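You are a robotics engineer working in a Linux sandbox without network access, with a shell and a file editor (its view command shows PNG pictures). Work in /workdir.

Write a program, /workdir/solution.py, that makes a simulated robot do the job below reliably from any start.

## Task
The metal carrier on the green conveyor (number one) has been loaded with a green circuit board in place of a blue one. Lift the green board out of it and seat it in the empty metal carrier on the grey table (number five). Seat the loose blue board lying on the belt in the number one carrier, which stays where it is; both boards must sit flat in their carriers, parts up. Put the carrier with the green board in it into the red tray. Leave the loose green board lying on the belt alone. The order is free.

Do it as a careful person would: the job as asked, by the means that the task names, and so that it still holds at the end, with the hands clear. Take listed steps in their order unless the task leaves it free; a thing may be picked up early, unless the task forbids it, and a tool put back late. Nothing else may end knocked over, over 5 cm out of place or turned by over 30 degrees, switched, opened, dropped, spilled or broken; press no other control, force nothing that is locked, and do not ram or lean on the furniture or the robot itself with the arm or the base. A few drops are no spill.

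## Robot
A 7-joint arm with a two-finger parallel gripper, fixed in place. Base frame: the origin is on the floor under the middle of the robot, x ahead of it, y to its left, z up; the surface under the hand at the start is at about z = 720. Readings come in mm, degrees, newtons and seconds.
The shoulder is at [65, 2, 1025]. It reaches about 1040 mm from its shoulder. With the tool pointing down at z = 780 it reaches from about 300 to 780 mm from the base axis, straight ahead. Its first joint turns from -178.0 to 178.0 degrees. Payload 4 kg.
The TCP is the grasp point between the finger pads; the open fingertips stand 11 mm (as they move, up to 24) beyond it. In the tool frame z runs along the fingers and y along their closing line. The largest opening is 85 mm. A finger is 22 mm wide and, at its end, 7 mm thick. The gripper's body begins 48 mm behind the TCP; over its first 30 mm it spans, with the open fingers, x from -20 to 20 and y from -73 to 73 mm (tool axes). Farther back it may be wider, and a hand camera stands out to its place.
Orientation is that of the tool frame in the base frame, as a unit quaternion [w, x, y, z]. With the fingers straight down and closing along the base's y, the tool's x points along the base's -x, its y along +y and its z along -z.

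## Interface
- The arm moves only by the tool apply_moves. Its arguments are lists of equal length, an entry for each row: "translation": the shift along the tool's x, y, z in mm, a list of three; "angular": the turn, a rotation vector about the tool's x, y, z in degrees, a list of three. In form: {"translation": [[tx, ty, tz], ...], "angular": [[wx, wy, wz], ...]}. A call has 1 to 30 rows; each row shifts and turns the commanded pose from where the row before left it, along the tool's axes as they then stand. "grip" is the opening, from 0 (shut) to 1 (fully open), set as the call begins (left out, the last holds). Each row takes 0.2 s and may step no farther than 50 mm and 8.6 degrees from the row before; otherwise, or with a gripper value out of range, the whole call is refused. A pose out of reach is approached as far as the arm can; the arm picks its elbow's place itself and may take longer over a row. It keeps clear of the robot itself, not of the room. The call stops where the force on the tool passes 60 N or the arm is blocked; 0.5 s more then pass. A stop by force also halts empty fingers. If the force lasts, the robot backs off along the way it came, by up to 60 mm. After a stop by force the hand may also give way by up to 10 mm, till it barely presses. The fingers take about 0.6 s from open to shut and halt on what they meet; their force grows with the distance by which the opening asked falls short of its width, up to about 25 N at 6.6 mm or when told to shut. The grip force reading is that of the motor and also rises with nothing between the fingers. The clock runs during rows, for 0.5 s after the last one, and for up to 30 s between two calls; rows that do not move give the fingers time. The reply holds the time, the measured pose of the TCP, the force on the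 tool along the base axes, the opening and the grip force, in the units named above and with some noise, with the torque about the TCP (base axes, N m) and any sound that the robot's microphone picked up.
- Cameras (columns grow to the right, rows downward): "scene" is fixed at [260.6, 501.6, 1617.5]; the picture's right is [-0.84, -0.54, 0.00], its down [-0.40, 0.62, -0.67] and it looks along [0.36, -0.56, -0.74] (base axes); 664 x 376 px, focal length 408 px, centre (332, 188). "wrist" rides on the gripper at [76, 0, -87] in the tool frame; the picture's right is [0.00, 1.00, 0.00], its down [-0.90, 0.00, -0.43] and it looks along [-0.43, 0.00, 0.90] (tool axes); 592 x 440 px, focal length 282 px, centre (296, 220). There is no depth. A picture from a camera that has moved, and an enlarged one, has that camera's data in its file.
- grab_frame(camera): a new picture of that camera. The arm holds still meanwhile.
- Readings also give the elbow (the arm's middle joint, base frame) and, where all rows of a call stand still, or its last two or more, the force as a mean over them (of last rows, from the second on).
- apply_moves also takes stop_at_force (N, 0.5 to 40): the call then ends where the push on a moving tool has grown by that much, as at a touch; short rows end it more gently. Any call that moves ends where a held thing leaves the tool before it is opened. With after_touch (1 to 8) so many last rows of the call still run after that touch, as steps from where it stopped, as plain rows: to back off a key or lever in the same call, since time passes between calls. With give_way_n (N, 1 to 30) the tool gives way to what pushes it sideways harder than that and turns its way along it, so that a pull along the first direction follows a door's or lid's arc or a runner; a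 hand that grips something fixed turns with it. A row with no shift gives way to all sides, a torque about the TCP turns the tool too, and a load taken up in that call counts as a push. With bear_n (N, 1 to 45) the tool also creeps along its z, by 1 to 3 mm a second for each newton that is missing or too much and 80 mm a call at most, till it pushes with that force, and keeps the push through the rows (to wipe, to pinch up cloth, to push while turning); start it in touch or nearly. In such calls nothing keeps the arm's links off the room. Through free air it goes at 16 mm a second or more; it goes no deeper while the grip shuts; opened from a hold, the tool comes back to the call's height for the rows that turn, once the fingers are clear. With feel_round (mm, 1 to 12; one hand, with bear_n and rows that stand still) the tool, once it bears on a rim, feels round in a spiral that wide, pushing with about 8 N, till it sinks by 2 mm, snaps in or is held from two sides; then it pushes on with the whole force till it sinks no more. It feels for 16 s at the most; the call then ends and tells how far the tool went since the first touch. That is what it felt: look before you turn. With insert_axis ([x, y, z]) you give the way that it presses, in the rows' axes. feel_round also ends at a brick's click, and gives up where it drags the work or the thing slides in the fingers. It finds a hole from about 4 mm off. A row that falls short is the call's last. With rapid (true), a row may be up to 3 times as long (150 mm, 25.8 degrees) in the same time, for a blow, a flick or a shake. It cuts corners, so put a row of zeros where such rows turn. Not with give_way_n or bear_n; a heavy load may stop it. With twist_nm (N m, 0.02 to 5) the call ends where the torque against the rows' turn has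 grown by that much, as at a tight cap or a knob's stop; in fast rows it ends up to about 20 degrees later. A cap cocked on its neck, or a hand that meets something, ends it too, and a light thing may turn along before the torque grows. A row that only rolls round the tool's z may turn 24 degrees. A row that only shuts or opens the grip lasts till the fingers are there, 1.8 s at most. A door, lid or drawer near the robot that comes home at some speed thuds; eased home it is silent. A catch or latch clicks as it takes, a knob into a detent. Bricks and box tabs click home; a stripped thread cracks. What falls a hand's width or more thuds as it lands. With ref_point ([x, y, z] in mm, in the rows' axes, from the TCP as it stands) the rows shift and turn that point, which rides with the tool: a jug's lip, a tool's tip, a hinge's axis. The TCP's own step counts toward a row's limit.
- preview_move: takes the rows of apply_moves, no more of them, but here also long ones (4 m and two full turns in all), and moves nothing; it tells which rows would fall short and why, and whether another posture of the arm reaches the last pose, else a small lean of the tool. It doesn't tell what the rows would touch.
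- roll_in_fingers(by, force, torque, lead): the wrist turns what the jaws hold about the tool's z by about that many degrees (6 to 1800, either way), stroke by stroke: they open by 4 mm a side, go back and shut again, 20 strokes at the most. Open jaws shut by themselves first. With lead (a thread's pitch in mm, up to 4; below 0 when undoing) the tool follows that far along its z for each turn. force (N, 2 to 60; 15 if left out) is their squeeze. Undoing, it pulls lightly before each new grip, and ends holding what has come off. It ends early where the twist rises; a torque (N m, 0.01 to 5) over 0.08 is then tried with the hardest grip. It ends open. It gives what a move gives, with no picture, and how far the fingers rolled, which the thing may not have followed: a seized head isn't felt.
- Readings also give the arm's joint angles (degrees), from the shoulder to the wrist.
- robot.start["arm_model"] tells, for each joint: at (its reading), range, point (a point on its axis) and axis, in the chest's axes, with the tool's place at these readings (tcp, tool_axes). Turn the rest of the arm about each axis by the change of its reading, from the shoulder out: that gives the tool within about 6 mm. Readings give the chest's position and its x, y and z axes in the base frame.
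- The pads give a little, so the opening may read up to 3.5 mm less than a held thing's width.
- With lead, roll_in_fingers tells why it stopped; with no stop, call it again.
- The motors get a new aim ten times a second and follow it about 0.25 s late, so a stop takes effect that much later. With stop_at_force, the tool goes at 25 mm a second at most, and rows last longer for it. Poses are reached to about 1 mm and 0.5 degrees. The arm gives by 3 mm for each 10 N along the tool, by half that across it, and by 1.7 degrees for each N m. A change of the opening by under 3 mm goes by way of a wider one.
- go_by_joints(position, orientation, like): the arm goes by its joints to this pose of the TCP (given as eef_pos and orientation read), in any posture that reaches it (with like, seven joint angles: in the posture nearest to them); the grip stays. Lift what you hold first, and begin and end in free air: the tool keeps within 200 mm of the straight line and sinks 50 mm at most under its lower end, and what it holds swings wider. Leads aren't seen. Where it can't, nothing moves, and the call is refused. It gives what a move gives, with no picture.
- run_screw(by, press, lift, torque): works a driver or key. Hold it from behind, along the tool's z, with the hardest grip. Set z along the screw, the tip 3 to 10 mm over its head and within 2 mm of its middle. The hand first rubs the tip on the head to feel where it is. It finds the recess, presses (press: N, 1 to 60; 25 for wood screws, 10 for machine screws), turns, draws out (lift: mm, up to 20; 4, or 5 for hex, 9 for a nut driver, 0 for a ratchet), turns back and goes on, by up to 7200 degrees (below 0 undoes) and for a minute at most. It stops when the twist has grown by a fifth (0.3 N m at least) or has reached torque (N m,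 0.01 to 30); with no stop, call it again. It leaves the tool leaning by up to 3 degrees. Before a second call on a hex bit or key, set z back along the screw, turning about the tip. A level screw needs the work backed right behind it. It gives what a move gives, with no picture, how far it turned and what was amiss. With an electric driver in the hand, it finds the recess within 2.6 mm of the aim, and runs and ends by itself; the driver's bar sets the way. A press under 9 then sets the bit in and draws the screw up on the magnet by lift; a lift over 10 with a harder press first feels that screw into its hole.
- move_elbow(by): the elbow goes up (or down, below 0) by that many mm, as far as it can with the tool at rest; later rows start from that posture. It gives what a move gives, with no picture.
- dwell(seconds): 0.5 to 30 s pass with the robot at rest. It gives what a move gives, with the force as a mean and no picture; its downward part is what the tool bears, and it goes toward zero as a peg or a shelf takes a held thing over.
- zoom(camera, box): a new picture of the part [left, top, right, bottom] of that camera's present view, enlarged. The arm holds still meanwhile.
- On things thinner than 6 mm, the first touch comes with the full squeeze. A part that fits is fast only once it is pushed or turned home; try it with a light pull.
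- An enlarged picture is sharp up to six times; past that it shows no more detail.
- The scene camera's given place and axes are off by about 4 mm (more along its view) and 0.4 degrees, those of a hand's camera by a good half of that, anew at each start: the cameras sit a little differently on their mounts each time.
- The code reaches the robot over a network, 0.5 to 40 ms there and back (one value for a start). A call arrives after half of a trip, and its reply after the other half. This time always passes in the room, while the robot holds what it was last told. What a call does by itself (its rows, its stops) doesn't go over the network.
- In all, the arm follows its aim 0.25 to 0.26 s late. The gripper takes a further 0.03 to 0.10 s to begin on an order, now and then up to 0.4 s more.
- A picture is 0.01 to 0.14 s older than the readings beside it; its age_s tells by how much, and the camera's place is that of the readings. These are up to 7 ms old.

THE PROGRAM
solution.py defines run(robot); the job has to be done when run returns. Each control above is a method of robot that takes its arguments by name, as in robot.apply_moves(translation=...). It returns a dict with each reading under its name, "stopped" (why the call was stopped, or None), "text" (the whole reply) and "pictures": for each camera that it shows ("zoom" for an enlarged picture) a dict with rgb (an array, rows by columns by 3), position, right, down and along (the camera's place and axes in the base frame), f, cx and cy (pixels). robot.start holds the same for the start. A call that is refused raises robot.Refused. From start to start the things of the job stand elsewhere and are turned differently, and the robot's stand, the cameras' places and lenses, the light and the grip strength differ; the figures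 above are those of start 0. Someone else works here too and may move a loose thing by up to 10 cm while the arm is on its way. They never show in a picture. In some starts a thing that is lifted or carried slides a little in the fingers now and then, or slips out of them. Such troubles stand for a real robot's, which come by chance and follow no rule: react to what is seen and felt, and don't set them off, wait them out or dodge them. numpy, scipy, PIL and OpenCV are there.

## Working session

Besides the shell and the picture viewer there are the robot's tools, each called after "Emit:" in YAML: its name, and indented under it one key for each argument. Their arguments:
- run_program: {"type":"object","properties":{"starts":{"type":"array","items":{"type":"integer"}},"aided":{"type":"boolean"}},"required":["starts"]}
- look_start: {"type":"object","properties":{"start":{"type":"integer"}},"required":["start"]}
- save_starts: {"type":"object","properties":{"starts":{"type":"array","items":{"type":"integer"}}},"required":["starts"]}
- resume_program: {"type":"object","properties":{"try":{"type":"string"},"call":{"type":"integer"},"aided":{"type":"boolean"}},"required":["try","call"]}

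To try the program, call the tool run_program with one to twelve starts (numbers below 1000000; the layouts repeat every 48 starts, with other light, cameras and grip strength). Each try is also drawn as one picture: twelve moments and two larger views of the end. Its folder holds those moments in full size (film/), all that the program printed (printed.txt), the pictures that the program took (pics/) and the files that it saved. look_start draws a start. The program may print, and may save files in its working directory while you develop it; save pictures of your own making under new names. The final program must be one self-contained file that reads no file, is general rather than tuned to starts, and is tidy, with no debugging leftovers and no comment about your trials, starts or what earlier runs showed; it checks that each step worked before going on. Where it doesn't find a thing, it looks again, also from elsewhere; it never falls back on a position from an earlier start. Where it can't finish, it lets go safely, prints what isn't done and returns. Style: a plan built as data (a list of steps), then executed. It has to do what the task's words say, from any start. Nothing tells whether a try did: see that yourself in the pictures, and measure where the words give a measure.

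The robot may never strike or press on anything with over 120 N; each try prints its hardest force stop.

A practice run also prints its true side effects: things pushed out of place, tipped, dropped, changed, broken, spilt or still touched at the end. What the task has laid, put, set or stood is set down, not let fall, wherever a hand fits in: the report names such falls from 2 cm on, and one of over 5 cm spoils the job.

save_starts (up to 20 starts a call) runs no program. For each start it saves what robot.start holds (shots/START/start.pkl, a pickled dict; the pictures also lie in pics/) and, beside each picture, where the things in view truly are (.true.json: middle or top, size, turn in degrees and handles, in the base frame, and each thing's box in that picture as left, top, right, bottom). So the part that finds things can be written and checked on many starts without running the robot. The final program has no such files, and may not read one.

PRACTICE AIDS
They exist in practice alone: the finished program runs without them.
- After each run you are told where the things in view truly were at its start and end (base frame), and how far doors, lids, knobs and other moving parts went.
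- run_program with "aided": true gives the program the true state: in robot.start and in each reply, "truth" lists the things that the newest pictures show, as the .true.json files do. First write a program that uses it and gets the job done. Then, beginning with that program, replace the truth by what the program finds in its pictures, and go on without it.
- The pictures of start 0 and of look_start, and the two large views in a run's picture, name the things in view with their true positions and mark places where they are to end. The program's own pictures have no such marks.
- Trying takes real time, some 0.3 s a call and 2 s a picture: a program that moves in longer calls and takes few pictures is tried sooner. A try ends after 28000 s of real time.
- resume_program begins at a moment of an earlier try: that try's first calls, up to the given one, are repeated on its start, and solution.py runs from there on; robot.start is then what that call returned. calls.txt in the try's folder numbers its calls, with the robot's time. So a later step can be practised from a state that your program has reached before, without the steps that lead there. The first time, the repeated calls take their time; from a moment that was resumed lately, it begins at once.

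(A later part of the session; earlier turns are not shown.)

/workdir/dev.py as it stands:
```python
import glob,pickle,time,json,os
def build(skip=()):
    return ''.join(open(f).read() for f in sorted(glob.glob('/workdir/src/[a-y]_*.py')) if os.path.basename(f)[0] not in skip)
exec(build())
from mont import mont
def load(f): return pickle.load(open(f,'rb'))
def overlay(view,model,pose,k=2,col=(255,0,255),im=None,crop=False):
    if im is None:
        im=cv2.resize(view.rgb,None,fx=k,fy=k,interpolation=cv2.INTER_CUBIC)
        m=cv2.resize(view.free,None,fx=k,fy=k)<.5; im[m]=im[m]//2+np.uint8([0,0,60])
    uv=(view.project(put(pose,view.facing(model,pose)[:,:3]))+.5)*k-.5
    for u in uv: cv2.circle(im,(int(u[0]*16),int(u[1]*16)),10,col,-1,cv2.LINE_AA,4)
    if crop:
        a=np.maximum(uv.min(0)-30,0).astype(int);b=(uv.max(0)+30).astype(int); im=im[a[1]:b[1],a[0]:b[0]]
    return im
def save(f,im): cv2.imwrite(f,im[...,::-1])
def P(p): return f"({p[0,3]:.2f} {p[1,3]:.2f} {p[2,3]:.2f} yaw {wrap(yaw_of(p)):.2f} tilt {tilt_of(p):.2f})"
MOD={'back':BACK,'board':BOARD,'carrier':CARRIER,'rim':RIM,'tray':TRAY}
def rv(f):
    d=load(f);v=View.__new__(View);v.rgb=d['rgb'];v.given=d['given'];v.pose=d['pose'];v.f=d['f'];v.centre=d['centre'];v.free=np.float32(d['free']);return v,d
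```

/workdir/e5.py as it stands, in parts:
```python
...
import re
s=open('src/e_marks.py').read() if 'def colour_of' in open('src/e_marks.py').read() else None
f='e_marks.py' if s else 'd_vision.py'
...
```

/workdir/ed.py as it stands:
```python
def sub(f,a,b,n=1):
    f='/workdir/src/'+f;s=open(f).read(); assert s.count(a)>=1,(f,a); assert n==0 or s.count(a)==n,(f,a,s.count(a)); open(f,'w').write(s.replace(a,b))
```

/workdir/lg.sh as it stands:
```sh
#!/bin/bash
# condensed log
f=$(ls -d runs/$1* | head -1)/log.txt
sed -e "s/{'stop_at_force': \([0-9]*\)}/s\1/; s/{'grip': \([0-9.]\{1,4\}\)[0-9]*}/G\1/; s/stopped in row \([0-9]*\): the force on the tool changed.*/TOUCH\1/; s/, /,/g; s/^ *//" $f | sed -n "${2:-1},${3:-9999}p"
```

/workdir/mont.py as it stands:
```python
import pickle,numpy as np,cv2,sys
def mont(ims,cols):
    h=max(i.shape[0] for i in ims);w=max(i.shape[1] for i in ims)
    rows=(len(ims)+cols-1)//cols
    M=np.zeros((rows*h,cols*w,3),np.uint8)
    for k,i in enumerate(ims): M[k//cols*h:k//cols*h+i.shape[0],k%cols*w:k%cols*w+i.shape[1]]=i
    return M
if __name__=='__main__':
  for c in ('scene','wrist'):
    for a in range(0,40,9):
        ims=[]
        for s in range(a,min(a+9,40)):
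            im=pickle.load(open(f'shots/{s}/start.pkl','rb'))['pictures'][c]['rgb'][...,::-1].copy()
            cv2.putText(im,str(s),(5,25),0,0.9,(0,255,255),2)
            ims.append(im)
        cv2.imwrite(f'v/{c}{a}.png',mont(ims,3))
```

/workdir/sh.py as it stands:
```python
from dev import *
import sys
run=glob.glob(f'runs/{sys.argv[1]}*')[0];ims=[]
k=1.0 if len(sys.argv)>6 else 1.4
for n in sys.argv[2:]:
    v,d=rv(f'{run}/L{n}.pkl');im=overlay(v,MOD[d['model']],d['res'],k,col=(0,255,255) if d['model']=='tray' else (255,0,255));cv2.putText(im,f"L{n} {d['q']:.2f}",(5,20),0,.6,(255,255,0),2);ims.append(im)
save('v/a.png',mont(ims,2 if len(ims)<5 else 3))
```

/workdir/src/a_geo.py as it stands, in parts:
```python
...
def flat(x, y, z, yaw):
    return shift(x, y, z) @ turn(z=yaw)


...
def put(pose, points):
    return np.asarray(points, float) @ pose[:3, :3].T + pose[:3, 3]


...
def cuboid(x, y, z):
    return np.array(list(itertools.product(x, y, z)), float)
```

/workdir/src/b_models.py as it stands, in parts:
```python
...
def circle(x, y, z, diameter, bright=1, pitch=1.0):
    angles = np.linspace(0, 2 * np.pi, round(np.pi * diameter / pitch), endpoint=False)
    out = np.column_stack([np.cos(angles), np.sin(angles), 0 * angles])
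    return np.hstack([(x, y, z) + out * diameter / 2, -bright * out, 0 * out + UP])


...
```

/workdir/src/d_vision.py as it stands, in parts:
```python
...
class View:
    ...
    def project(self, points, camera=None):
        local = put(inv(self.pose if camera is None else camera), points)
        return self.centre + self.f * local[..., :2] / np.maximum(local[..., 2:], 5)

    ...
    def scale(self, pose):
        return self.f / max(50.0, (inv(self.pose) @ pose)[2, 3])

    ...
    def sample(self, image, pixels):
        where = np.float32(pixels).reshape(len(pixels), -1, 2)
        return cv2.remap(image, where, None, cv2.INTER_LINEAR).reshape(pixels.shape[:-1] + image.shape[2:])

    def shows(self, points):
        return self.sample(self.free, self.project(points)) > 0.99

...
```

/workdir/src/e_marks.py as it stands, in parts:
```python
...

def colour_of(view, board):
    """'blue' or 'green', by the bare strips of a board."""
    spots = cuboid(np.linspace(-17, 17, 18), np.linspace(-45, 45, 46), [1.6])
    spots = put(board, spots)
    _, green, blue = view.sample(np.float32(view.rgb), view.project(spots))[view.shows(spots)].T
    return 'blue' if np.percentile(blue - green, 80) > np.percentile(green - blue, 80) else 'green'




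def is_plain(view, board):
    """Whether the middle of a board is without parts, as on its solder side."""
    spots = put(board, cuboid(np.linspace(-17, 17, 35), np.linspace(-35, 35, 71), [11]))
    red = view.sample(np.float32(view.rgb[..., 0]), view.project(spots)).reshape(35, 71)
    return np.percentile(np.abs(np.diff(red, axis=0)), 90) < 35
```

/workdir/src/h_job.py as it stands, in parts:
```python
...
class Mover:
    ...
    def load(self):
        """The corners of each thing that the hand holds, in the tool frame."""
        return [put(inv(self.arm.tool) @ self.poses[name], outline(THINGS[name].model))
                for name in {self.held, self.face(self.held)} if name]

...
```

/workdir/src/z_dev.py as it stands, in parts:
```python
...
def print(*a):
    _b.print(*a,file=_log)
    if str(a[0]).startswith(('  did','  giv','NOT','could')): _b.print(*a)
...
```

View /workdir/v/a.png

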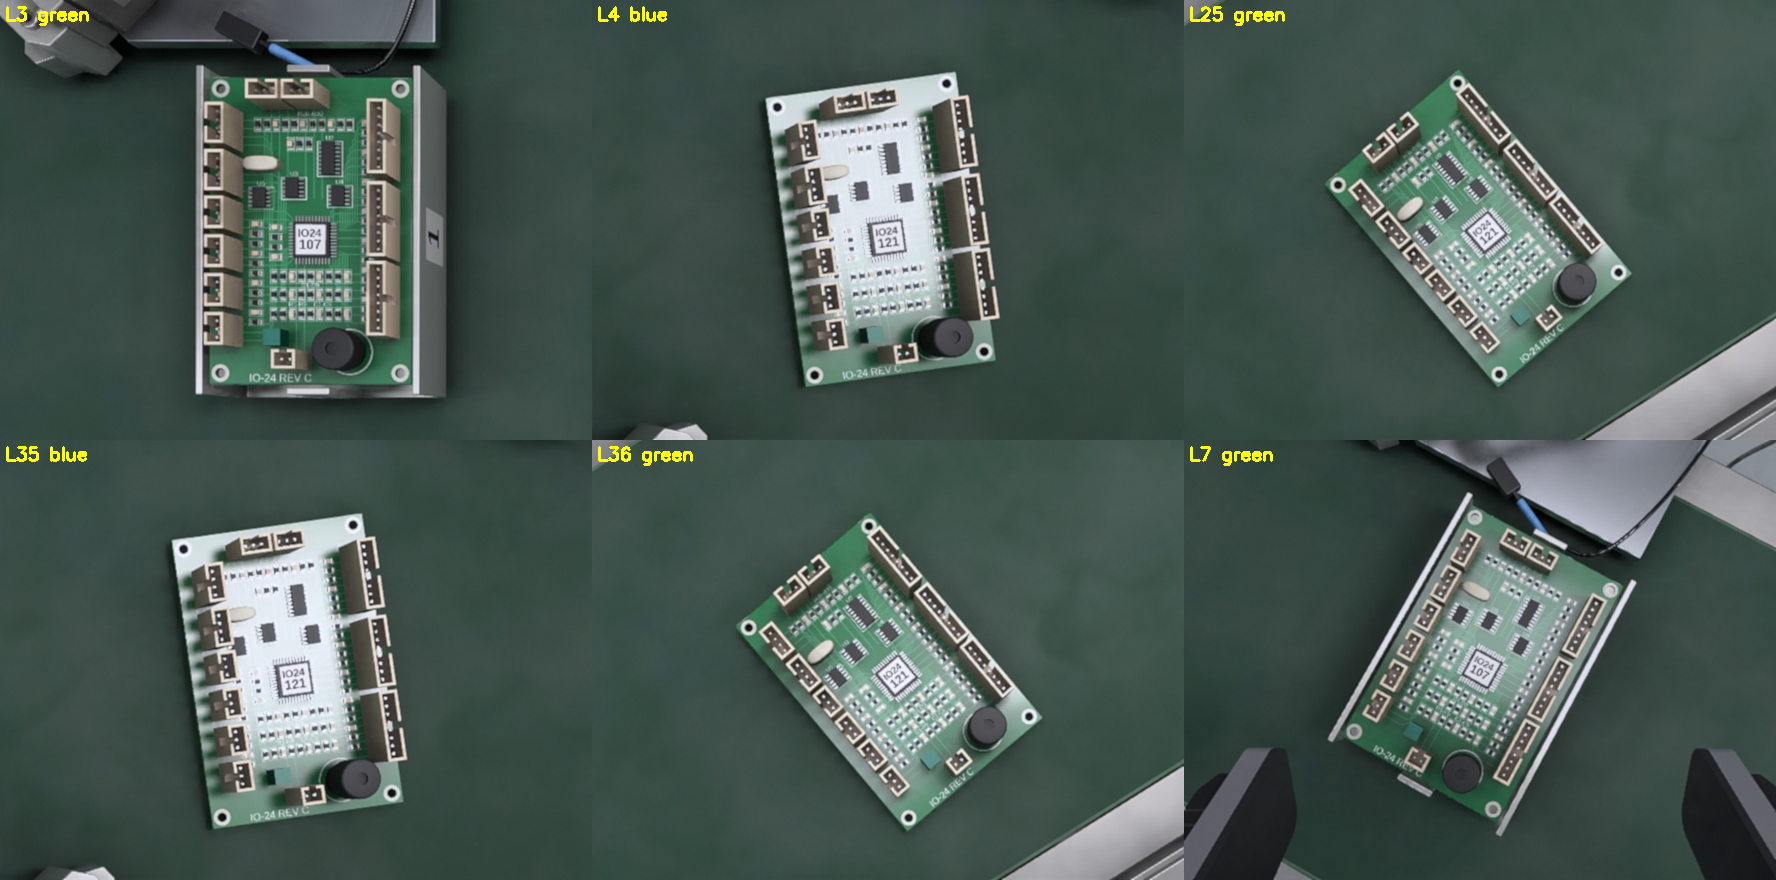

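```bash
cd /workdir; cat > t13.py <<'E'
import pickle,numpy as np,cv2
from mont import mont
D=pickle.load(open('/tmp/cols.pkl','rb'));ims=[]
for pc,off in [(80,60),(90,60),(96,60),(80,200),(90,200),(96,200)]:
    R=[]
    for f,m,c,s,ok,p in D:
        r,g,b=np.float32(s[ok]).T;mx=np.max([r,g,b],0)+off
        R.append((np.percentile((g-np.maximum(r,b))/mx,pc),np.percentile((b-np.maximum(r,g))/mx,pc),c=='blue',m=='back'))
    R=np.array(R);im=np.full((400,400,3),255,np.uint8);k=700 if off<100 else 1100
    X=lambda a,b:(int(80+a*k),int(320-b*k))
    for t in np.arange(0,.5,.1): cv2.line(im,X(t,-.1),X(t,.5),(200,200,200));cv2.line(im,X(-.1,t),X(.5,t),(200,200,200))
    cv2.line(im,X(0,0),X(.4,.4),(0,0,0))
    for a,b,c,m in R: cv2.circle(im,X(a,b),5 if m else 1,(255,0,0) if c else (0,140,0),1 if m else -1)
    cv2.putText(im,f'{pc} {off}',(250,30),0,.6,(0,0,0),2);ims.append(im)
    if (pc,off)==(96,60):
        for i in np.argsort(abs(R[:,0]-R[:,1]))[:14]: print(D[i][0],D[i][1],D[i][2],R[i,:2].round(3),D[i][5].round(),D[i][4].mean().round(2))
cv2.imwrite('v/a.png',mont(ims,3))
E
python3 t13.py
```

```text
runs/025_start51/L59.pkl board blue [0.105 0.037] [ 832. -485.  851.] 1.0
runs/025_start51/L47.pkl board blue [0.11  0.036] [ 832. -485.  852.] 1.0
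runs/025_start51/L95.pkl board green [0.109 0.034] [ 832. -485.  852.] 1.0
runs/025_start51/L4.pkl board blue [0.113 0.037] [ 830. -486.  851.] 1.0
runs/025_start51/L35.pkl board blue [0.113 0.037] [ 832. -485.  852.] 1.0
runs/025_start51/L83.pkl board blue [0.113 0.037] [ 832. -485.  852.] 1.0
runs/025_start51/L71.pkl board blue [0.115 0.036] [ 832. -485.  851.] 1.0
runs/025_start51/L7.pkl board green [0.15  0.035] [ 852. -159.  872.] 1.0
runs/015_start4/L5.pkl board blue [0.003 0.119] [838. 334. 852.] 1.0
runs/025_start51/L62.pkl board green [0.154 0.033] [ 832. -485.  851.] 1.0
runs/025_start51/L38.pkl board green [0.156 0.034] [ 832. -485.  851.] 1.0
runs/025_start51/L74.pkl board green [0.156 0.033] [ 832. -485.  851.] 1.0
runs/025_start51/L50.pkl board green [0.156 0.031] [ 832. -485.  851.] 1.0
runs/019_start38/L59.pkl board green [0.171 0.046] [ 437. -111.  747.] 1.0
```

View /workdir/v/a.png

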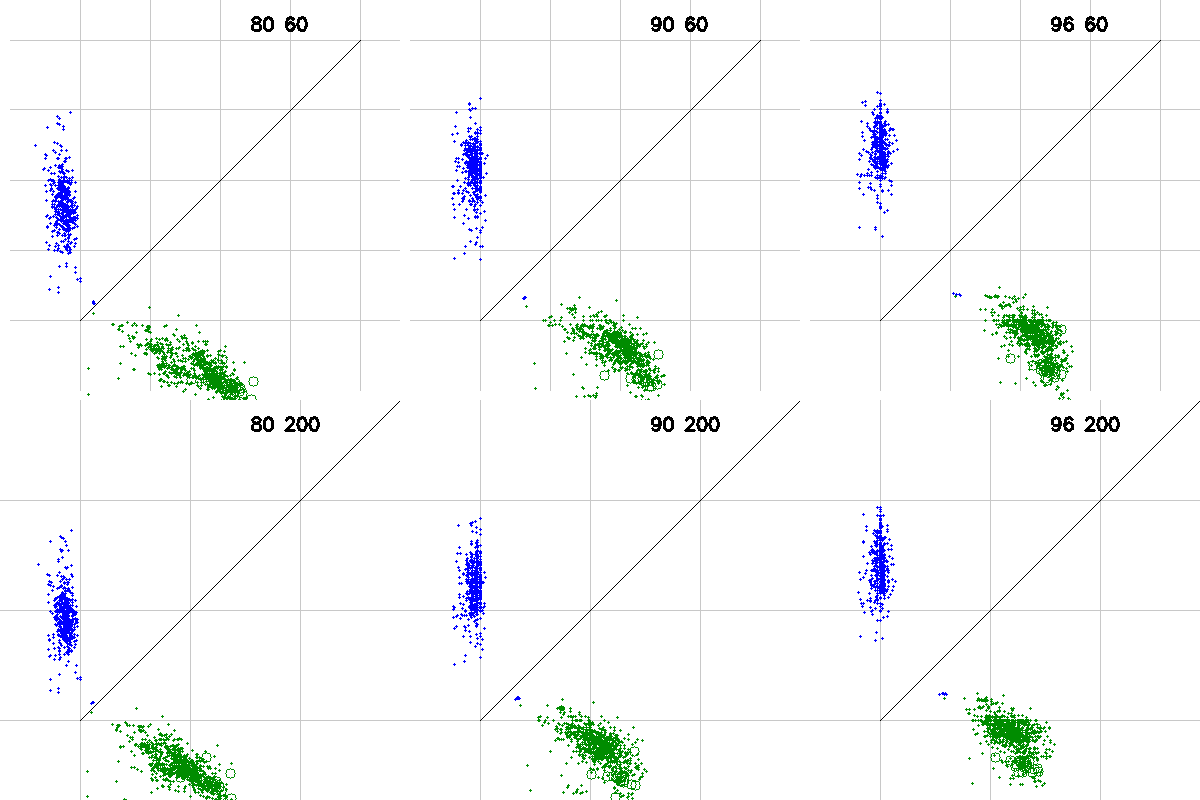

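```bash
cd /workdir; python3 - <<'E'
from ed import sub
sub('e_marks.py','''    """'blue' or 'green', by the bare strips of a board."""
    spots = cuboid(np.linspace(-17, 17, 18), np.linspace(-45, 45, 46), [1.6])
    spots = put(board, spots)
    _, green, blue = view.sample(np.float32(view.rgb), view.project(spots))[view.shows(spots)].T
    return 'blue' if np.percentile(blue - green, 80) > np.percentile(green - blue, 80) else 'green'




''','''    """'blue' or 'green', by the most vivid spots of a board, which keep their colour where a glare whitens the rest."""
    spots = put(board, cuboid(np.linspace(-27, 27, 37), np.linspace(-43, 43, 58), [5]))
    rgb = view.sample(np.float32(view.rgb), view.project(spots))[view.shows(spots)]
    red, green, blue = rgb.T / (rgb.max(1) + 60)
    blueness, greenness = np.percentile([blue - np.maximum(red, green), green - np.maximum(red, blue)], 97, axis=1)
    return 'blue' if blueness > greenness else 'green'


''')
E
cat > t14.py <<'E'
from dev import *
import inspect
src=open('src/e_marks.py').read();a=src.index('def colour_of');b=src.index('def is_plain')
exec(src[a:b].replace('colour_of','cscore').replace("return 'blue' if blueness > greenness else 'green'","return blueness-greenness"))
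D=pickle.load(open('/tmp/cols.pkl','rb'));rng=np.random.default_rng(0);R=[]
for f,m,c,s,ok,p in D:
    v,d=rv(f);tr=c=='blue' and not('start51' in f and p[1]<-400)
    a=cscore(v,d['res'])
    k=max(1,v.scale(d['res'])/0.7);h,w=v.rgb.shape[:2]
    v.rgb=cv2.resize(cv2.GaussianBlur(cv2.resize(v.rgb,None,fx=1/k,fy=1/k,interpolation=cv2.INTER_AREA),(0,0),.6),(w,h))
    b=cscore(v,d['res']@flat(*rng.normal(0,1.5,2),0,rng.normal(0,2)))
    R.append((tr,a,b))
R=np.array(R)
for t in 1,0:
    for j in 1,2:
        x=np.sort(R[R[:,0]==t,j]*(1 if t else -1));print('blue' if t else 'green',j,len(x),x[:8].round(3),np.median(x).round(3))
E
python3 t14.py
```

```text
blue 1 521 [0.131 0.132 0.145 0.148 0.156 0.159 0.16  0.165] 0.25
blue 2 521 [0.11  0.12  0.125 0.125 0.135 0.141 0.142 0.144] 0.237
green 1 947 [0.067 0.07  0.071 0.072 0.074 0.075 0.078 0.114] 0.234
green 2 947 [0.051 0.052 0.056 0.059 0.061 0.064 0.066 0.108] 0.234
```

```bash
cd /workdir; python3 -c "
import numpy as np;print(np.__version__)
try: print(np.percentile(np.zeros((2,0)),97,axis=1))
except Exception as e: print(repr(e))"; ./lg.sh 025_start55 | awk '/seat the blue/{f=1} f' | cut -c1-170 | head -75
```

```text
2.3.5
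IndexError('index -1 is out of bounds for axis 0 with size 0')
seat the blue board in carrier one
PICK blue w54 m0.95 at (826.6 210.5 851.0 y149.4 t0.0) tips 1.5 tool (824.3 207.5 875.8 y-120.6 t30.0)
#91 t191 n3 G1.0 [768.4,243.4,935.8] F[0.1,0.6,-0.1] g85.4 q[44,66,68,40,-42,75,-39]  
#92 t195 n20  [809.5,178.7,937.3] F[0.3,0.3,-0.7] g84.7 q[13,60,32,39,-56,74,71]  
L27 board q0.87 (826.7 210.6 851.5 y149.4 t0.1) from (826.6 210.5 851.0 y149.4 t0.0) s3.2
#94 t197 n3 G0.8 [809.5,178.9,937.3] F[0.1,-0.4,-0.6] g68.2 q[13,60,32,39,-56,74,71]  
#95 t198 n3  [823.2,207.5,910.3] F[1.5,0.3,-0.4] g68.2 q[14,64,32,34,-56,73,68]  
#96 t200 n7 s5 [824.7,209.3,890.2] F[0.0,1.0,0.7] g68.2 q[14,65,31,36,-56,71,69]  
#97 t201 n1 s5 [824.6,207.7,890.4] F[0.3,0.2,-0.1] g68.2 q[14,65,31,36,-56,71,69]  
#98 t202 n5 s5 [824.9,207.6,874.8] F[0.4,0.5,0.3] g68.2 q[14,66,31,37,-56,69,70]  
#99 t203 n1 s5 [825.1,207.8,875.7] F[0.5,0.3,0.7] g68.2 q[14,66,31,37,-56,69,70]  
#100 t204 n1 s5 [823.6,207.9,875.8] F[0.3,0.2,0.6] g68.2 q[14,66,30,38,-56,69,71]  
#101 t205 n1 s5 [823.8,207.3,875.5] F[0.6,0.0,0.6] g68.2 q[14,66,30,37,-57,70,70]  
#102 t206 n3 G0.0 [823.9,207.6,876.0] F[-0.2,0.1,0.2] g53.6 q[14,66,30,37,-57,69,71]  
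#103 t208 n7  [823.9,207.6,885.8] F[-0.8,-0.5,0.0] g53.6 q[14,66,30,36,-56,70,70]  
#104 t212 n15  [795.9,-8.1,967.4] F[-0.3,0.1,0.0] g53.6 q[23,49,52,68,-53,53,31]  
L28 carrier q0.83 (828.1 -135.0 850.2 y-90.4 t0.1) from (829.3 -134.8 850.0 y-90.4 t0.0) s3.0
#106 t214 n8  [824.7,-134.8,923.3] F[-0.2,-0.4,0.1] g53.6 q[6,56,48,59,-59,55,41]  
L29 board q0.82 (828.4 -134.7 896.2 y89.3 t0.6) from (828.6 -135.7 898.3 y89.5 t0.3) s3.1
INHAND True [ 0.98  0.17 -2.09] [ 0.26 -0.27 -0.21]
#108 t216 n6 s5 [824.5,-135.6,905.9] F[-0.1,0.8,-0.3] g53.6 q[7,57,47,61,-60,52,43]  
L30 board q0.82 (828.1 -135.9 878.9 y89.3 t0.2) from (828.4 -135.7 878.8 y89.5 t0.2) s3.4
INHAND True [-0.3   0.28  0.06] [ 0.03  0.04 -0.15]
L31 rim q0.86 (827.3 -135.0 850.0 y-90.4 t0.0) from (828.1 -135.1 850.0 y-90.4 t0.0) s2.8
#110 t217 n1 s5 [824.0,-135.0,905.1] F[0.0,0.1,-1.6] g53.6 q[6,57,46,61,-60,52,44]  
#111 t219 n16 s3 [823.2,-134.3,902.6] F[-0.5,0.5,1.0] g53.6 q[6,57,46,62,-60,52,44] TOUCH9
#112 t220 n2 s5 [823.7,-135.5,906.7] F[0.5,-1.3,-0.7] g53.6 q[6,57,46,61,-60,52,44]  
L32 board q0.83 (827.3 -135.5 880.0 y89.7 t1.0) from (827.4 -135.8 879.7 y89.6 t0.1) s3.4
INHAND True [0.25 0.11 0.29] [0.92 0.03 0.09]
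L33 rim q0.92 (827.1 -134.9 850.0 y-90.4 t0.0) from (827.3 -135.0 850.0 y-90.4 t0.0) s2.8
#114 t221 n1 s5 [823.5,-134.3,905.1] F[0.7,0.0,-0.2] g53.6 q[7,56,46,63,-61,50,46]  
#115 t223 n16 s3 [823.1,-134.6,903.1] F[-0.8,0.3,0.3] g53.6 q[7,56,45,63,-61,50,46] TOUCH10
#116 t224 n1 s5 [823.0,-134.1,905.8] F[-0.1,-0.5,0.7] g53.6 q[6,56,45,63,-60,51,45]  
L34 board q0.83 (826.9 -134.2 879.3 y89.7 t0.6) from (827.0 -134.1 879.1 y89.7 t0.2) s3.4
INHAND True [-0.16  0.15  0.2 ] [ 0.48 -0.14 -0.04]
L35 rim q0.91 (827.1 -134.9 850.0 y-90.4 t0.0) from (827.1 -134.9 850.0 y-90.4 t0.0) s2.8
#118 t225 n1 s5 [823.5,-135.5,905.1] F[0.2,-0.1,-0.5] g53.6 q[6,56,45,64,-61,50,46]  
#119 t226 n1 s5 [823.5,-135.3,905.0] F[-0.1,0.4,-0.5] g53.6 q[6,56,45,64,-61,50,46]  
#120 t228 n17 s3 [823.4,-135.3,902.5] F[-0.3,-0.2,0.2] g53.6 q[6,56,45,64,-61,49,46] TOUCH10
#121 t229 n1 s5 [823.3,-133.8,905.7] F[-0.3,0.3,-0.3] g53.6 q[7,56,45,64,-61,49,46]  
L36 board q0.83 (827.5 -134.2 879.0 y89.4 t0.5) from (827.5 -134.1 879.3 y89.4 t0.2) s3.4
INHAND True [-0.13  0.05 -0.31] [ 0.7   0.04 -0.02]
L37 rim q0.92 (827.1 -135.0 850.0 y-90.4 t0.0) from (827.1 -134.9 850.0 y-90.4 t0.0) s2.8
#123 t230 n1 s5 [822.5,-135.1,905.5] F[0.7,-0.4,0.1] g53.6 q[7,55,45,64,-61,48,47]  
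#124 t230 n1 s5 [822.6,-135.2,904.7] F[0.0,0.1,0.0] g53.6 q[7,56,45,64,-61,48,47]  
#125 t233 n16 s3 [822.7,-134.0,902.8] F[-0.2,0.1,1.0] g53.6 q[6,55,44,65,-62,48,48] TOUCH9
#126 t234 n1 s5 [823.1,-134.8,905.9] F[0.9,0.8,-0.1] g53.6 q[7,55,45,65,-61,48,47]  
L38 board q0.83 (827.8 -134.9 879.2 y89.3 t0.1) from (827.5 -135.2 879.2 y89.2 t0.1) s3.4
INHAND True [ 0.34 -0.22  0.01] [ 0.1  -0.01  0.11]
L39 rim q0.93 (827.1 -134.8 850.0 y-90.4 t0.0) from (827.1 -135.0 850.0 y-90.4 t0.0) s2.8
#128 t234 n1 s5 [823.1,-134.4,904.5] F[-0.9,-1.3,-0.3] g53.6 q[7,55,44,65,-61,48,47]  
#129 t237 n16 s3 [821.6,-135.2,901.7] F[-0.9,0.4,0.3] g53.6 q[6,55,44,65,-61,48,47] TOUCH11
#130 t239 n3 G0.66 [821.7,-135.3,902.9] F[0.7,0.7,0.3] g56.4 q[6,55,44,65,-61,48,47]  
#131 t240 n2  [822.5,-134.8,906.9] F[-0.5,-0.4,0.7] g57.1 q[7,55,44,65,-61,48,47]  
#132 t241 n3 G0.79 [822.5,-134.9,905.7] F[0.2,-0.7,0.0] g67.6 q[7,55,44,65,-61,48,47]  
#133 t243 n10  [822.2,-135.7,941.8] F[0.1,-0.9,0.6] g67.6 q[6,53,46,62,-58,52,43]  
#134 t244 n3  [797.6,-134.8,964.7] F[-0.2,-0.7,0.2] g67.6 q[6,53,49,55,-52,64,36]  
L40 board q0.89 (825.5 -135.6 874.5 y89.4 t2.1) from (826.2 -135.2 875.0 y89.4 t0.1) s3.2
L41 rim q0.81 (826.5 -133.1 851.3 y89.6 t5.1) from (824.7 -135.6 851.5 y89.4 t2.1) s2.9
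did not work: the blue board does not lie flat in carrier one
seat the blue board in carrier one
PICK blue w54 m1.00 at (825.5 -135.6 874.5 y89.4 t2.1) tips 1.5 tool (824.7 -135.0 899.3 y179.4 t22.9)
#136 t246 n3 G1.0 [797.5,-134.9,964.9] F[0.0,-0.2,0.3] g85.2 q[6,53,49,55,-52,64,36]  
#137 t247 n2  [801.2,-135.9,964.7] F[0.6,0.6,-0.1] g85.2 q[5,55,50,50,-50,68,32]  
L42 board q0.87 (825.7 -135.7 874.7 y89.4 t2.1) from (825.5 -135.6 874.5 y89.4 t2.1) s3.2
#139 t249 n3 G0.8 [800.7,-135.9,964.8] F[-0.3,-0.6,-0.3] g68.5 q[5,55,49,49,-50,68,32]  
#140 t250 n3  [825.8,-135.5,935.6] F[0.6,-0.5,-0.3] g68.5 q[3,60,48,44,-51,68,30]  
#141 t252 n7 s5 [824.5,-136.1,912.9] F[-0.4,0.2,-0.1] g68.5 q[4,61,48,46,-52,66,32]  
#142 t253 n5 s5 [824.7,-136.0,899.2] F[0.8,0.7,-0.8] g68.5 q[4,61,48,47,-53,64,33]  
#143 t254 n1 s5 [824.6,-134.1,899.0] F[-0.2,0.1,-0.1] g68.5 q[4,61,48,48,-53,64,33]  
#144 t255 n1 s5 [824.5,-136.0,900.3] F[-1.5,-0.2,0.3] g68.5 q[4,61,48,47,-53,64,33]  
#145 t255 n1 s5 [825.6,-135.1,899.3] F[0.2,0.1,-0.2] g68.5 q[4,61,48,47,-53,64,32]  
#146 t256 n1 s5 [824.7,-134.5,899.0] F[-0.3,0.1,0.3] g68.5 q[4,61,48,48,-52,64,32]  
#147 t257 n3 G0.0 [824.9,-134.8,900.0] F[0.0,0.3,2.0] g53.5 q[4,61,48,48,-52,64,32]  
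#148 t259 n7  [824.8,-136.0,909.6] F[-1.2,-0.1,-0.2] g53.5 q[3,61,48,47,-52,65,32]  
```

```bash
cd /workdir; ./lg.sh 025_start57 | grep -v '^sweep' | awk '/seat the green/{f=1} f' | cut -c1-150 | head -18; echo ...;  ./lg.sh 025_start57 | awk '/seat the blue/{f=1} f' | cut -c1-150 | head -50
```

```text
seat the green board in carrier five
PICK green w54 m1.00 at (853.1 -31.2 873.0 y-90.1 t0.0) tips 3.0 tool (851.3 -31.7 899.3 y179.9 t25.0)
#20 t51 n3 G1.0 [826.8,-6.3,958.7] F[-0.2,0.8,0.0] g85.4 q[27,63,66,44,-39,68,-32]  
#21 t54 n10  [824.8,-28.6,962.2] F[-0.8,-0.9,0.3] g85.4 q[14,55,46,50,-45,64,22]  
L10 board q0.79 (853.1 -31.2 872.9 y-90.1 t0.1) from (853.1 -31.2 873.0 y-90.1 t0.0) s3.2
#23 t55 n3 G0.8 [824.8,-28.5,962.1] F[0.5,-0.2,-0.3] g68.0 q[14,55,46,50,-45,64,22]  
#24 t56 n3  [849.9,-31.7,934.7] F[1.0,-0.6,0.4] g68.0 q[11,59,45,44,-46,63,21]  
#25 t58 n7 s5 [851.1,-33.1,913.7] F[0.4,0.8,0.1] g68.0 q[11,60,44,46,-47,60,22]  
#26 t60 n5 s5 [851.1,-33.0,898.8] F[0.0,0.5,0.1] g68.0 q[11,61,43,47,-47,59,23]  
#27 t61 n1 s5 [851.3,-32.7,899.3] F[0.8,-0.2,-0.6] g68.0 q[11,61,43,47,-47,59,22]  
#28 t62 n1 s5 [850.3,-31.9,899.5] F[-0.1,1.0,0.2] g68.0 q[12,61,44,47,-46,59,22]  
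#29 t62 n1 s5 [850.7,-30.8,898.8] F[0.4,-0.5,0.1] g68.0 q[12,61,44,47,-46,59,22]  
#30 t63 n1 s5 [852.1,-32.5,898.8] F[0.0,-0.3,1.0] g68.0 q[11,61,44,46,-46,59,22]  
#31 t64 n3 G0.0 [851.3,-32.2,899.1] F[-0.2,0.5,-0.1] g53.5 q[11,61,43,46,-47,60,22]  
#32 t66 n7  [851.9,-31.8,909.6] F[0.3,0.2,-0.1] g53.5 q[11,61,44,45,-46,61,21]  
#33 t69 n0 {'by': -45.58698105065355} [851.5,-31.8,908.8] F[-0.4,-0.2,-0.8] g53.5 q[16,67,68,46,-70,70,27]  
#34 t75 n30  [432.5,207.9,832.1] F[-0.9,-0.5,-0.9] g53.5 q[89,50,78,132,-86,38,49]  
#35 t77 n6  [406.3,264.9,802.1] F[-0.2,-0.3,0.5] g53.5 q[96,55,72,129,-88,35,40]  
...
seat the blue board in carrier one
PICK blue w54 m0.95 at (830.0 184.9 851.0 y60.2 t0.0) tips 1.5 tool (827.0 187.2 875.8 y150.2 t30.0)
#100 t173 n3 G1.0 [794.9,125.0,936.2] F[-0.5,-0.3,-0.7] g84.9 q[15,63,55,39,-72,86,77]  
#101 t178 n20  [796.8,204.3,935.6] F[0.4,0.2,-0.1] g84.9 q[45,71,84,43,-57,74,-32]  
L28 board q0.83 (829.9 185.3 851.3 y60.3 t0.1) from (830.0 184.9 851.0 y60.2 t0.0) s3.2
#103 t179 n3 G0.8 [796.8,204.4,935.7] F[0.8,0.2,-0.5] g68.1 q[45,71,84,43,-58,74,-32]  
#104 t180 n3  [826.6,186.6,911.7] F[-0.3,0.1,-0.3] g68.1 q[39,74,82,36,-58,74,-34]  
#105 t182 n7 s5 [827.4,187.4,889.6] F[-0.2,-0.1,-0.2] g68.1 q[40,76,84,38,-60,72,-33]  
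#106 t184 n5 s5 [826.2,188.6,875.6] F[-0.4,0.6,0.1] g68.1 q[41,76,83,40,-60,70,-33]  
#107 t184 n1 s5 [826.3,188.1,875.6] F[-0.4,0.5,-0.4] g68.1 q[40,76,83,40,-60,70,-33]  
#108 t186 n3 G0.0 [826.5,187.6,876.3] F[0.7,-0.8,-0.1] g53.7 q[40,76,83,40,-60,70,-33]  
#109 t188 n7  [827.2,188.1,886.2] F[0.1,-0.5,-0.4] g53.7 q[40,76,83,38,-60,72,-33]  
#110 t190 n9  [817.2,97.6,967.5] F[-0.1,-0.1,-0.3] g53.7 q[34,57,65,60,-59,59,20]  
L29 carrier q0.81 (852.8 -31.1 850.7 y-90.2 t0.0) from (853.1 -31.2 850.0 y-90.1 t0.0) s2.9
#112 t192 n8  [847.3,-31.5,923.6] F[-1.2,-0.3,0.0] g53.7 q[18,60,58,56,-64,58,32]  
L30 board q0.76 (851.7 -31.7 898.9 y89.9 t0.4) from (851.6 -31.8 898.3 y89.9 t0.3) s3.1
INHAND True [ 0.1  -0.13  0.54] [-0.03 -0.21  0.  ]
#114 t194 n7 s5 [848.5,-31.5,903.2] F[0.7,0.6,-0.4] g53.7 q[19,62,59,58,-66,56,34]  
L31 board q0.76 (852.6 -32.2 878.5 y89.9 t0.3) from (852.9 -31.7 878.5 y90.0 t0.3) s3.4
INHAND True [-0.43  0.28  0.03] [ 0.09 -0.06 -0.1 ]
L32 rim q0.71 (852.6 -31.7 850.0 y-90.3 t0.0) from (852.8 -31.6 850.0 y-90.2 t0.0) s2.8
#116 t196 n1 s5 [848.6,-31.9,902.7] F[0.2,0.0,-1.5] g53.7 q[19,62,59,58,-65,56,33]  
#117 t196 n1 s5 [847.5,-31.0,901.8] F[-0.5,-0.7,-0.6] g53.7 q[19,62,59,58,-66,56,34]  
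#118 t197 n1 s5 [848.8,-31.2,902.2] F[-0.4,0.8,-0.8] g53.7 q[19,62,59,57,-65,56,34]  
#119 t200 n16 s3 [848.3,-31.8,898.2] F[-0.1,-0.5,0.5] g53.7 q[19,62,58,58,-66,56,34] TOUCH14
#120 t202 n3 G0.67 [848.9,-30.6,898.3] F[-0.1,0.2,-0.8] g57.6 q[19,62,58,58,-66,55,34]  
#121 t203 n2  [849.1,-30.2,900.8] F[0.0,-0.4,0.0] g57.0 q[19,62,58,58,-66,56,34]  
#122 t204 n3 G0.79 [849.2,-30.0,900.7] F[0.3,0.1,-1.1] g68.4 q[19,62,58,58,-66,56,34]  
#123 t207 n10  [848.0,-30.9,935.3] F[0.3,-1.3,-0.4] g68.4 q[18,60,59,55,-63,59,31]  
#124 t208 n3  [819.7,-32.7,959.8] F[-0.3,-0.2,-0.3] g68.4 q[18,57,60,53,-59,67,28]  
L33 board q0.80 (851.4 -20.5 873.5 y89.9 t0.1) from (852.4 -32.7 873.5 y89.8 t0.2) s3.2
L34 rim q0.85 (851.9 -19.7 850.0 y89.8 t0.0) from (851.4 -20.5 850.0 y89.9 t0.0) s2.9
inspect the work
#126 t210 n3 G1.0 [819.9,-32.2,960.2] F[0.2,0.0,-0.1] g85.3 q[18,57,60,53,-59,67,28]  
#127 t214 n18  [465.1,-117.4,929.7] F[-0.4,0.7,0.3] g85.3 q[44,23,79,128,-57,33,57]  
L35 tray q0.98 (487.0 -127.4 720.0 y44.9 t0.0) from (487.7 -127.5 720.0 y45.0 t0.0) s1.8
#129 t216 n6  [501.7,-129.7,834.5] F[-0.4,0.5,0.4] g85.3 q[23,37,56,129,-93,32,88]  
L36 board q0.75 (488.2 -127.3 747.2 y-35.0 t0.0) from (488.2 -127.6 747.0 y-35.0 t0.0) s3.4
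L37 rim q0.91 (488.9 -127.3 724.0 y-35.1 t0.0) from (488.1 -127.3 724.0 y-35.0 t0.0) s3.0
#131 t221 n22  [818.8,-20.7,963.0] F[-0.7,-0.4,-0.8] g85.3 q[20,57,60,54,-57,66,26]  
L38 board q0.83 (851.4 -21.0 873.1 y89.9 t0.2) from (851.4 -20.5 873.0 y89.9 t0.0) s3.2
L39 rim q0.91 (851.7 -20.2 850.0 y89.8 t0.0) from (851.4 -20.9 850.0 y89.9 t0.0) s2.9
#133 t224 n10  [819.9,-20.3,1022.9] F[0.3,-0.1,1.0] g85.3 q[17,55,62,45,-56,74,21]  
cpu 40
```

```bash
cd /workdir; ./lg.sh 025_start55 | awk '/seat the blue/{f=1} f' | cut -c1-150 | sed -n 76,110p; ./lg.sh 025_start55 | grep -E '^L[0-9]+ board.*\(8[23].* 87' | head -7; python3 sh.py 025_start55 28 31 39 40
```

```text
#149 t262 n9  [799.8,-9.4,970.1] F[0.0,0.4,-0.4] g53.5 q[20,52,52,58,-49,62,25]  
L43 carrier q0.82 (828.1 -134.9 850.4 y-90.4 t0.2) from (827.1 -134.8 850.0 y-90.4 t0.0) s3.0
#151 t264 n8  [826.8,-134.9,923.5] F[0.4,0.0,-1.1] g53.5 q[4,59,48,49,-53,63,33]  
L44 board q0.80 (828.3 -135.2 898.3 y89.2 t0.5) from (828.6 -135.7 898.2 y89.4 t0.2) s3.2
INHAND True [0.51 0.31 0.02] [-0.15 -0.24 -0.18]
#153 t266 n6 s5 [827.5,-134.9,904.5] F[-0.4,0.3,-0.7] g53.5 q[4,60,47,50,-54,61,34]  
L45 board q0.80 (828.6 -135.0 879.6 y89.7 t0.1) from (828.8 -135.3 879.3 y89.7 t0.0) s3.5
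INHAND True [0.28 0.2  0.35] [ 0.05 -0.06 -0.03]
L46 rim q0.92 (827.3 -135.0 850.0 y-90.4 t0.0) from (828.1 -135.2 850.0 y-90.4 t0.0) s2.8
#155 t267 n1 s5 [826.0,-134.6,902.9] F[0.3,-0.6,-0.8] g53.5 q[4,60,47,51,-54,61,35]  
#156 t269 n16 s3 [825.8,-133.6,901.5] F[-0.2,-1.3,0.3] g53.5 q[4,60,47,51,-53,61,35] TOUCH9
#157 t270 n1 s5 [825.9,-135.1,903.7] F[-0.4,-0.1,-0.2] g53.5 q[5,60,47,51,-53,60,35]  
L47 board q0.78 (827.4 -135.4 878.4 y89.7 t0.4) from (827.2 -135.4 878.8 y89.7 t0.4) s3.5
INHAND True [-0.02 -0.22 -0.38] [ 0.    0.06 -0.05]
L48 rim q0.66 (827.2 -134.9 850.0 y-90.3 t0.0) from (827.3 -135.0 850.0 y-90.4 t0.0) s2.9
#159 t271 n1 s5 [825.9,-135.3,903.4] F[0.4,-0.1,-0.2] g53.5 q[5,60,47,51,-53,60,35]  
#160 t273 n16 s3 [825.8,-135.2,901.5] F[0.8,0.1,1.3] g53.5 q[5,60,47,51,-53,60,35] TOUCH10
#161 t274 n1 s5 [826.1,-135.3,904.8] F[1.4,-1.2,-0.1] g53.5 q[4,60,46,51,-53,61,35]  
L49 board q0.80 (827.3 -135.4 879.6 y89.7 t0.3) from (827.5 -135.3 879.5 y89.7 t0.4) s3.5
INHAND True [-0.08  0.25  0.1 ] [-0.03  0.05 -0.  ]
L50 rim q0.83 (827.1 -134.9 850.0 y-90.4 t0.0) from (827.2 -134.9 850.0 y-90.3 t0.0) s2.8
#163 t275 n1 s5 [825.9,-135.2,903.2] F[-0.2,0.3,-0.4] g53.5 q[4,60,46,51,-53,60,35]  
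#164 t278 n16 s3 [825.9,-135.0,901.4] F[0.3,0.3,1.2] g53.5 q[4,60,46,51,-53,60,35] TOUCH10
#165 t278 n1 s5 [826.9,-134.2,903.1] F[0.0,0.3,-0.1] g53.5 q[4,60,47,51,-53,60,35]  
L51 board q0.79 (828.1 -134.5 878.0 y89.7 t0.2) from (828.1 -134.5 877.9 y89.6 t0.3) s3.5
INHAND True [ 0.   -0.05  0.1 ] [ 0.04 -0.07  0.08]
L52 rim q0.88 (827.0 -134.8 850.0 y-90.3 t0.0) from (827.1 -134.9 850.0 y-90.4 t0.0) s2.9
#167 t279 n1 s5 [826.0,-135.2,903.2] F[-0.4,-0.4,-0.2] g53.5 q[4,60,46,51,-53,60,35]  
#168 t282 n16 s3 [825.8,-135.1,898.5] F[1.4,-0.8,1.0] g53.5 q[4,60,46,52,-53,60,35] TOUCH13
#169 t284 n3 G0.66 [825.1,-134.2,898.1] F[-0.4,-0.9,0.0] g56.4 q[5,60,46,52,-53,59,35]  
#170 t285 n2  [825.6,-133.5,901.6] F[-0.6,0.3,-0.4] g56.4 q[5,60,46,52,-53,60,35]  
#171 t286 n3 G0.79 [825.6,-133.5,901.6] F[-0.1,-0.7,0.0] g67.3 q[5,60,46,52,-53,60,35]  
#172 t289 n10  [825.7,-134.1,936.3] F[-0.5,-0.5,-0.2] g67.3 q[4,58,47,48,-51,64,32]  
#173 t290 n3  [797.7,-136.1,962.9] F[-0.2,1.0,-0.2] g67.3 q[5,53,47,55,-50,63,35]  
L53 board q0.87 (826.1 -132.5 872.7 y89.0 t0.2) from (827.0 -135.4 873.4 y89.7 t0.1) s3.2
L3 board q0.83 (831.7 -137.2 874.9 y-90.4 t0.1) from (832.5 -137.7 873.0 y-90.0 t0.0) s3.3
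L5 board q0.19 (834.9 -192.6 875.6 y87.7 t11.9) from (833.9 -195.2 851.0 y90.0 t0.0) s3.6
L9 board q0.81 (832.3 -135.1 875.1 y-90.4 t0.1) from (832.1 -137.4 873.0 y-90.4 t0.0) s2.9
L10 board q0.85 (831.5 -136.9 875.1 y-90.4 t0.0) from (832.1 -137.4 873.0 y-90.4 t0.0) s3.1
L11 board q0.80 (829.5 -137.9 875.3 y-90.4 t0.1) from (832.1 -137.4 873.0 y-90.4 t0.0) s3.0
L12 board q0.88 (829.1 -135.1 873.0 y-90.4 t0.1) from (829.3 -134.8 873.0 y-90.4 t0.0) s3.2
L30 board q0.82 (828.1 -135.9 878.9 y89.3 t0.2) from (828.4 -135.7 878.8 y89.5 t0.2) s3.4
```

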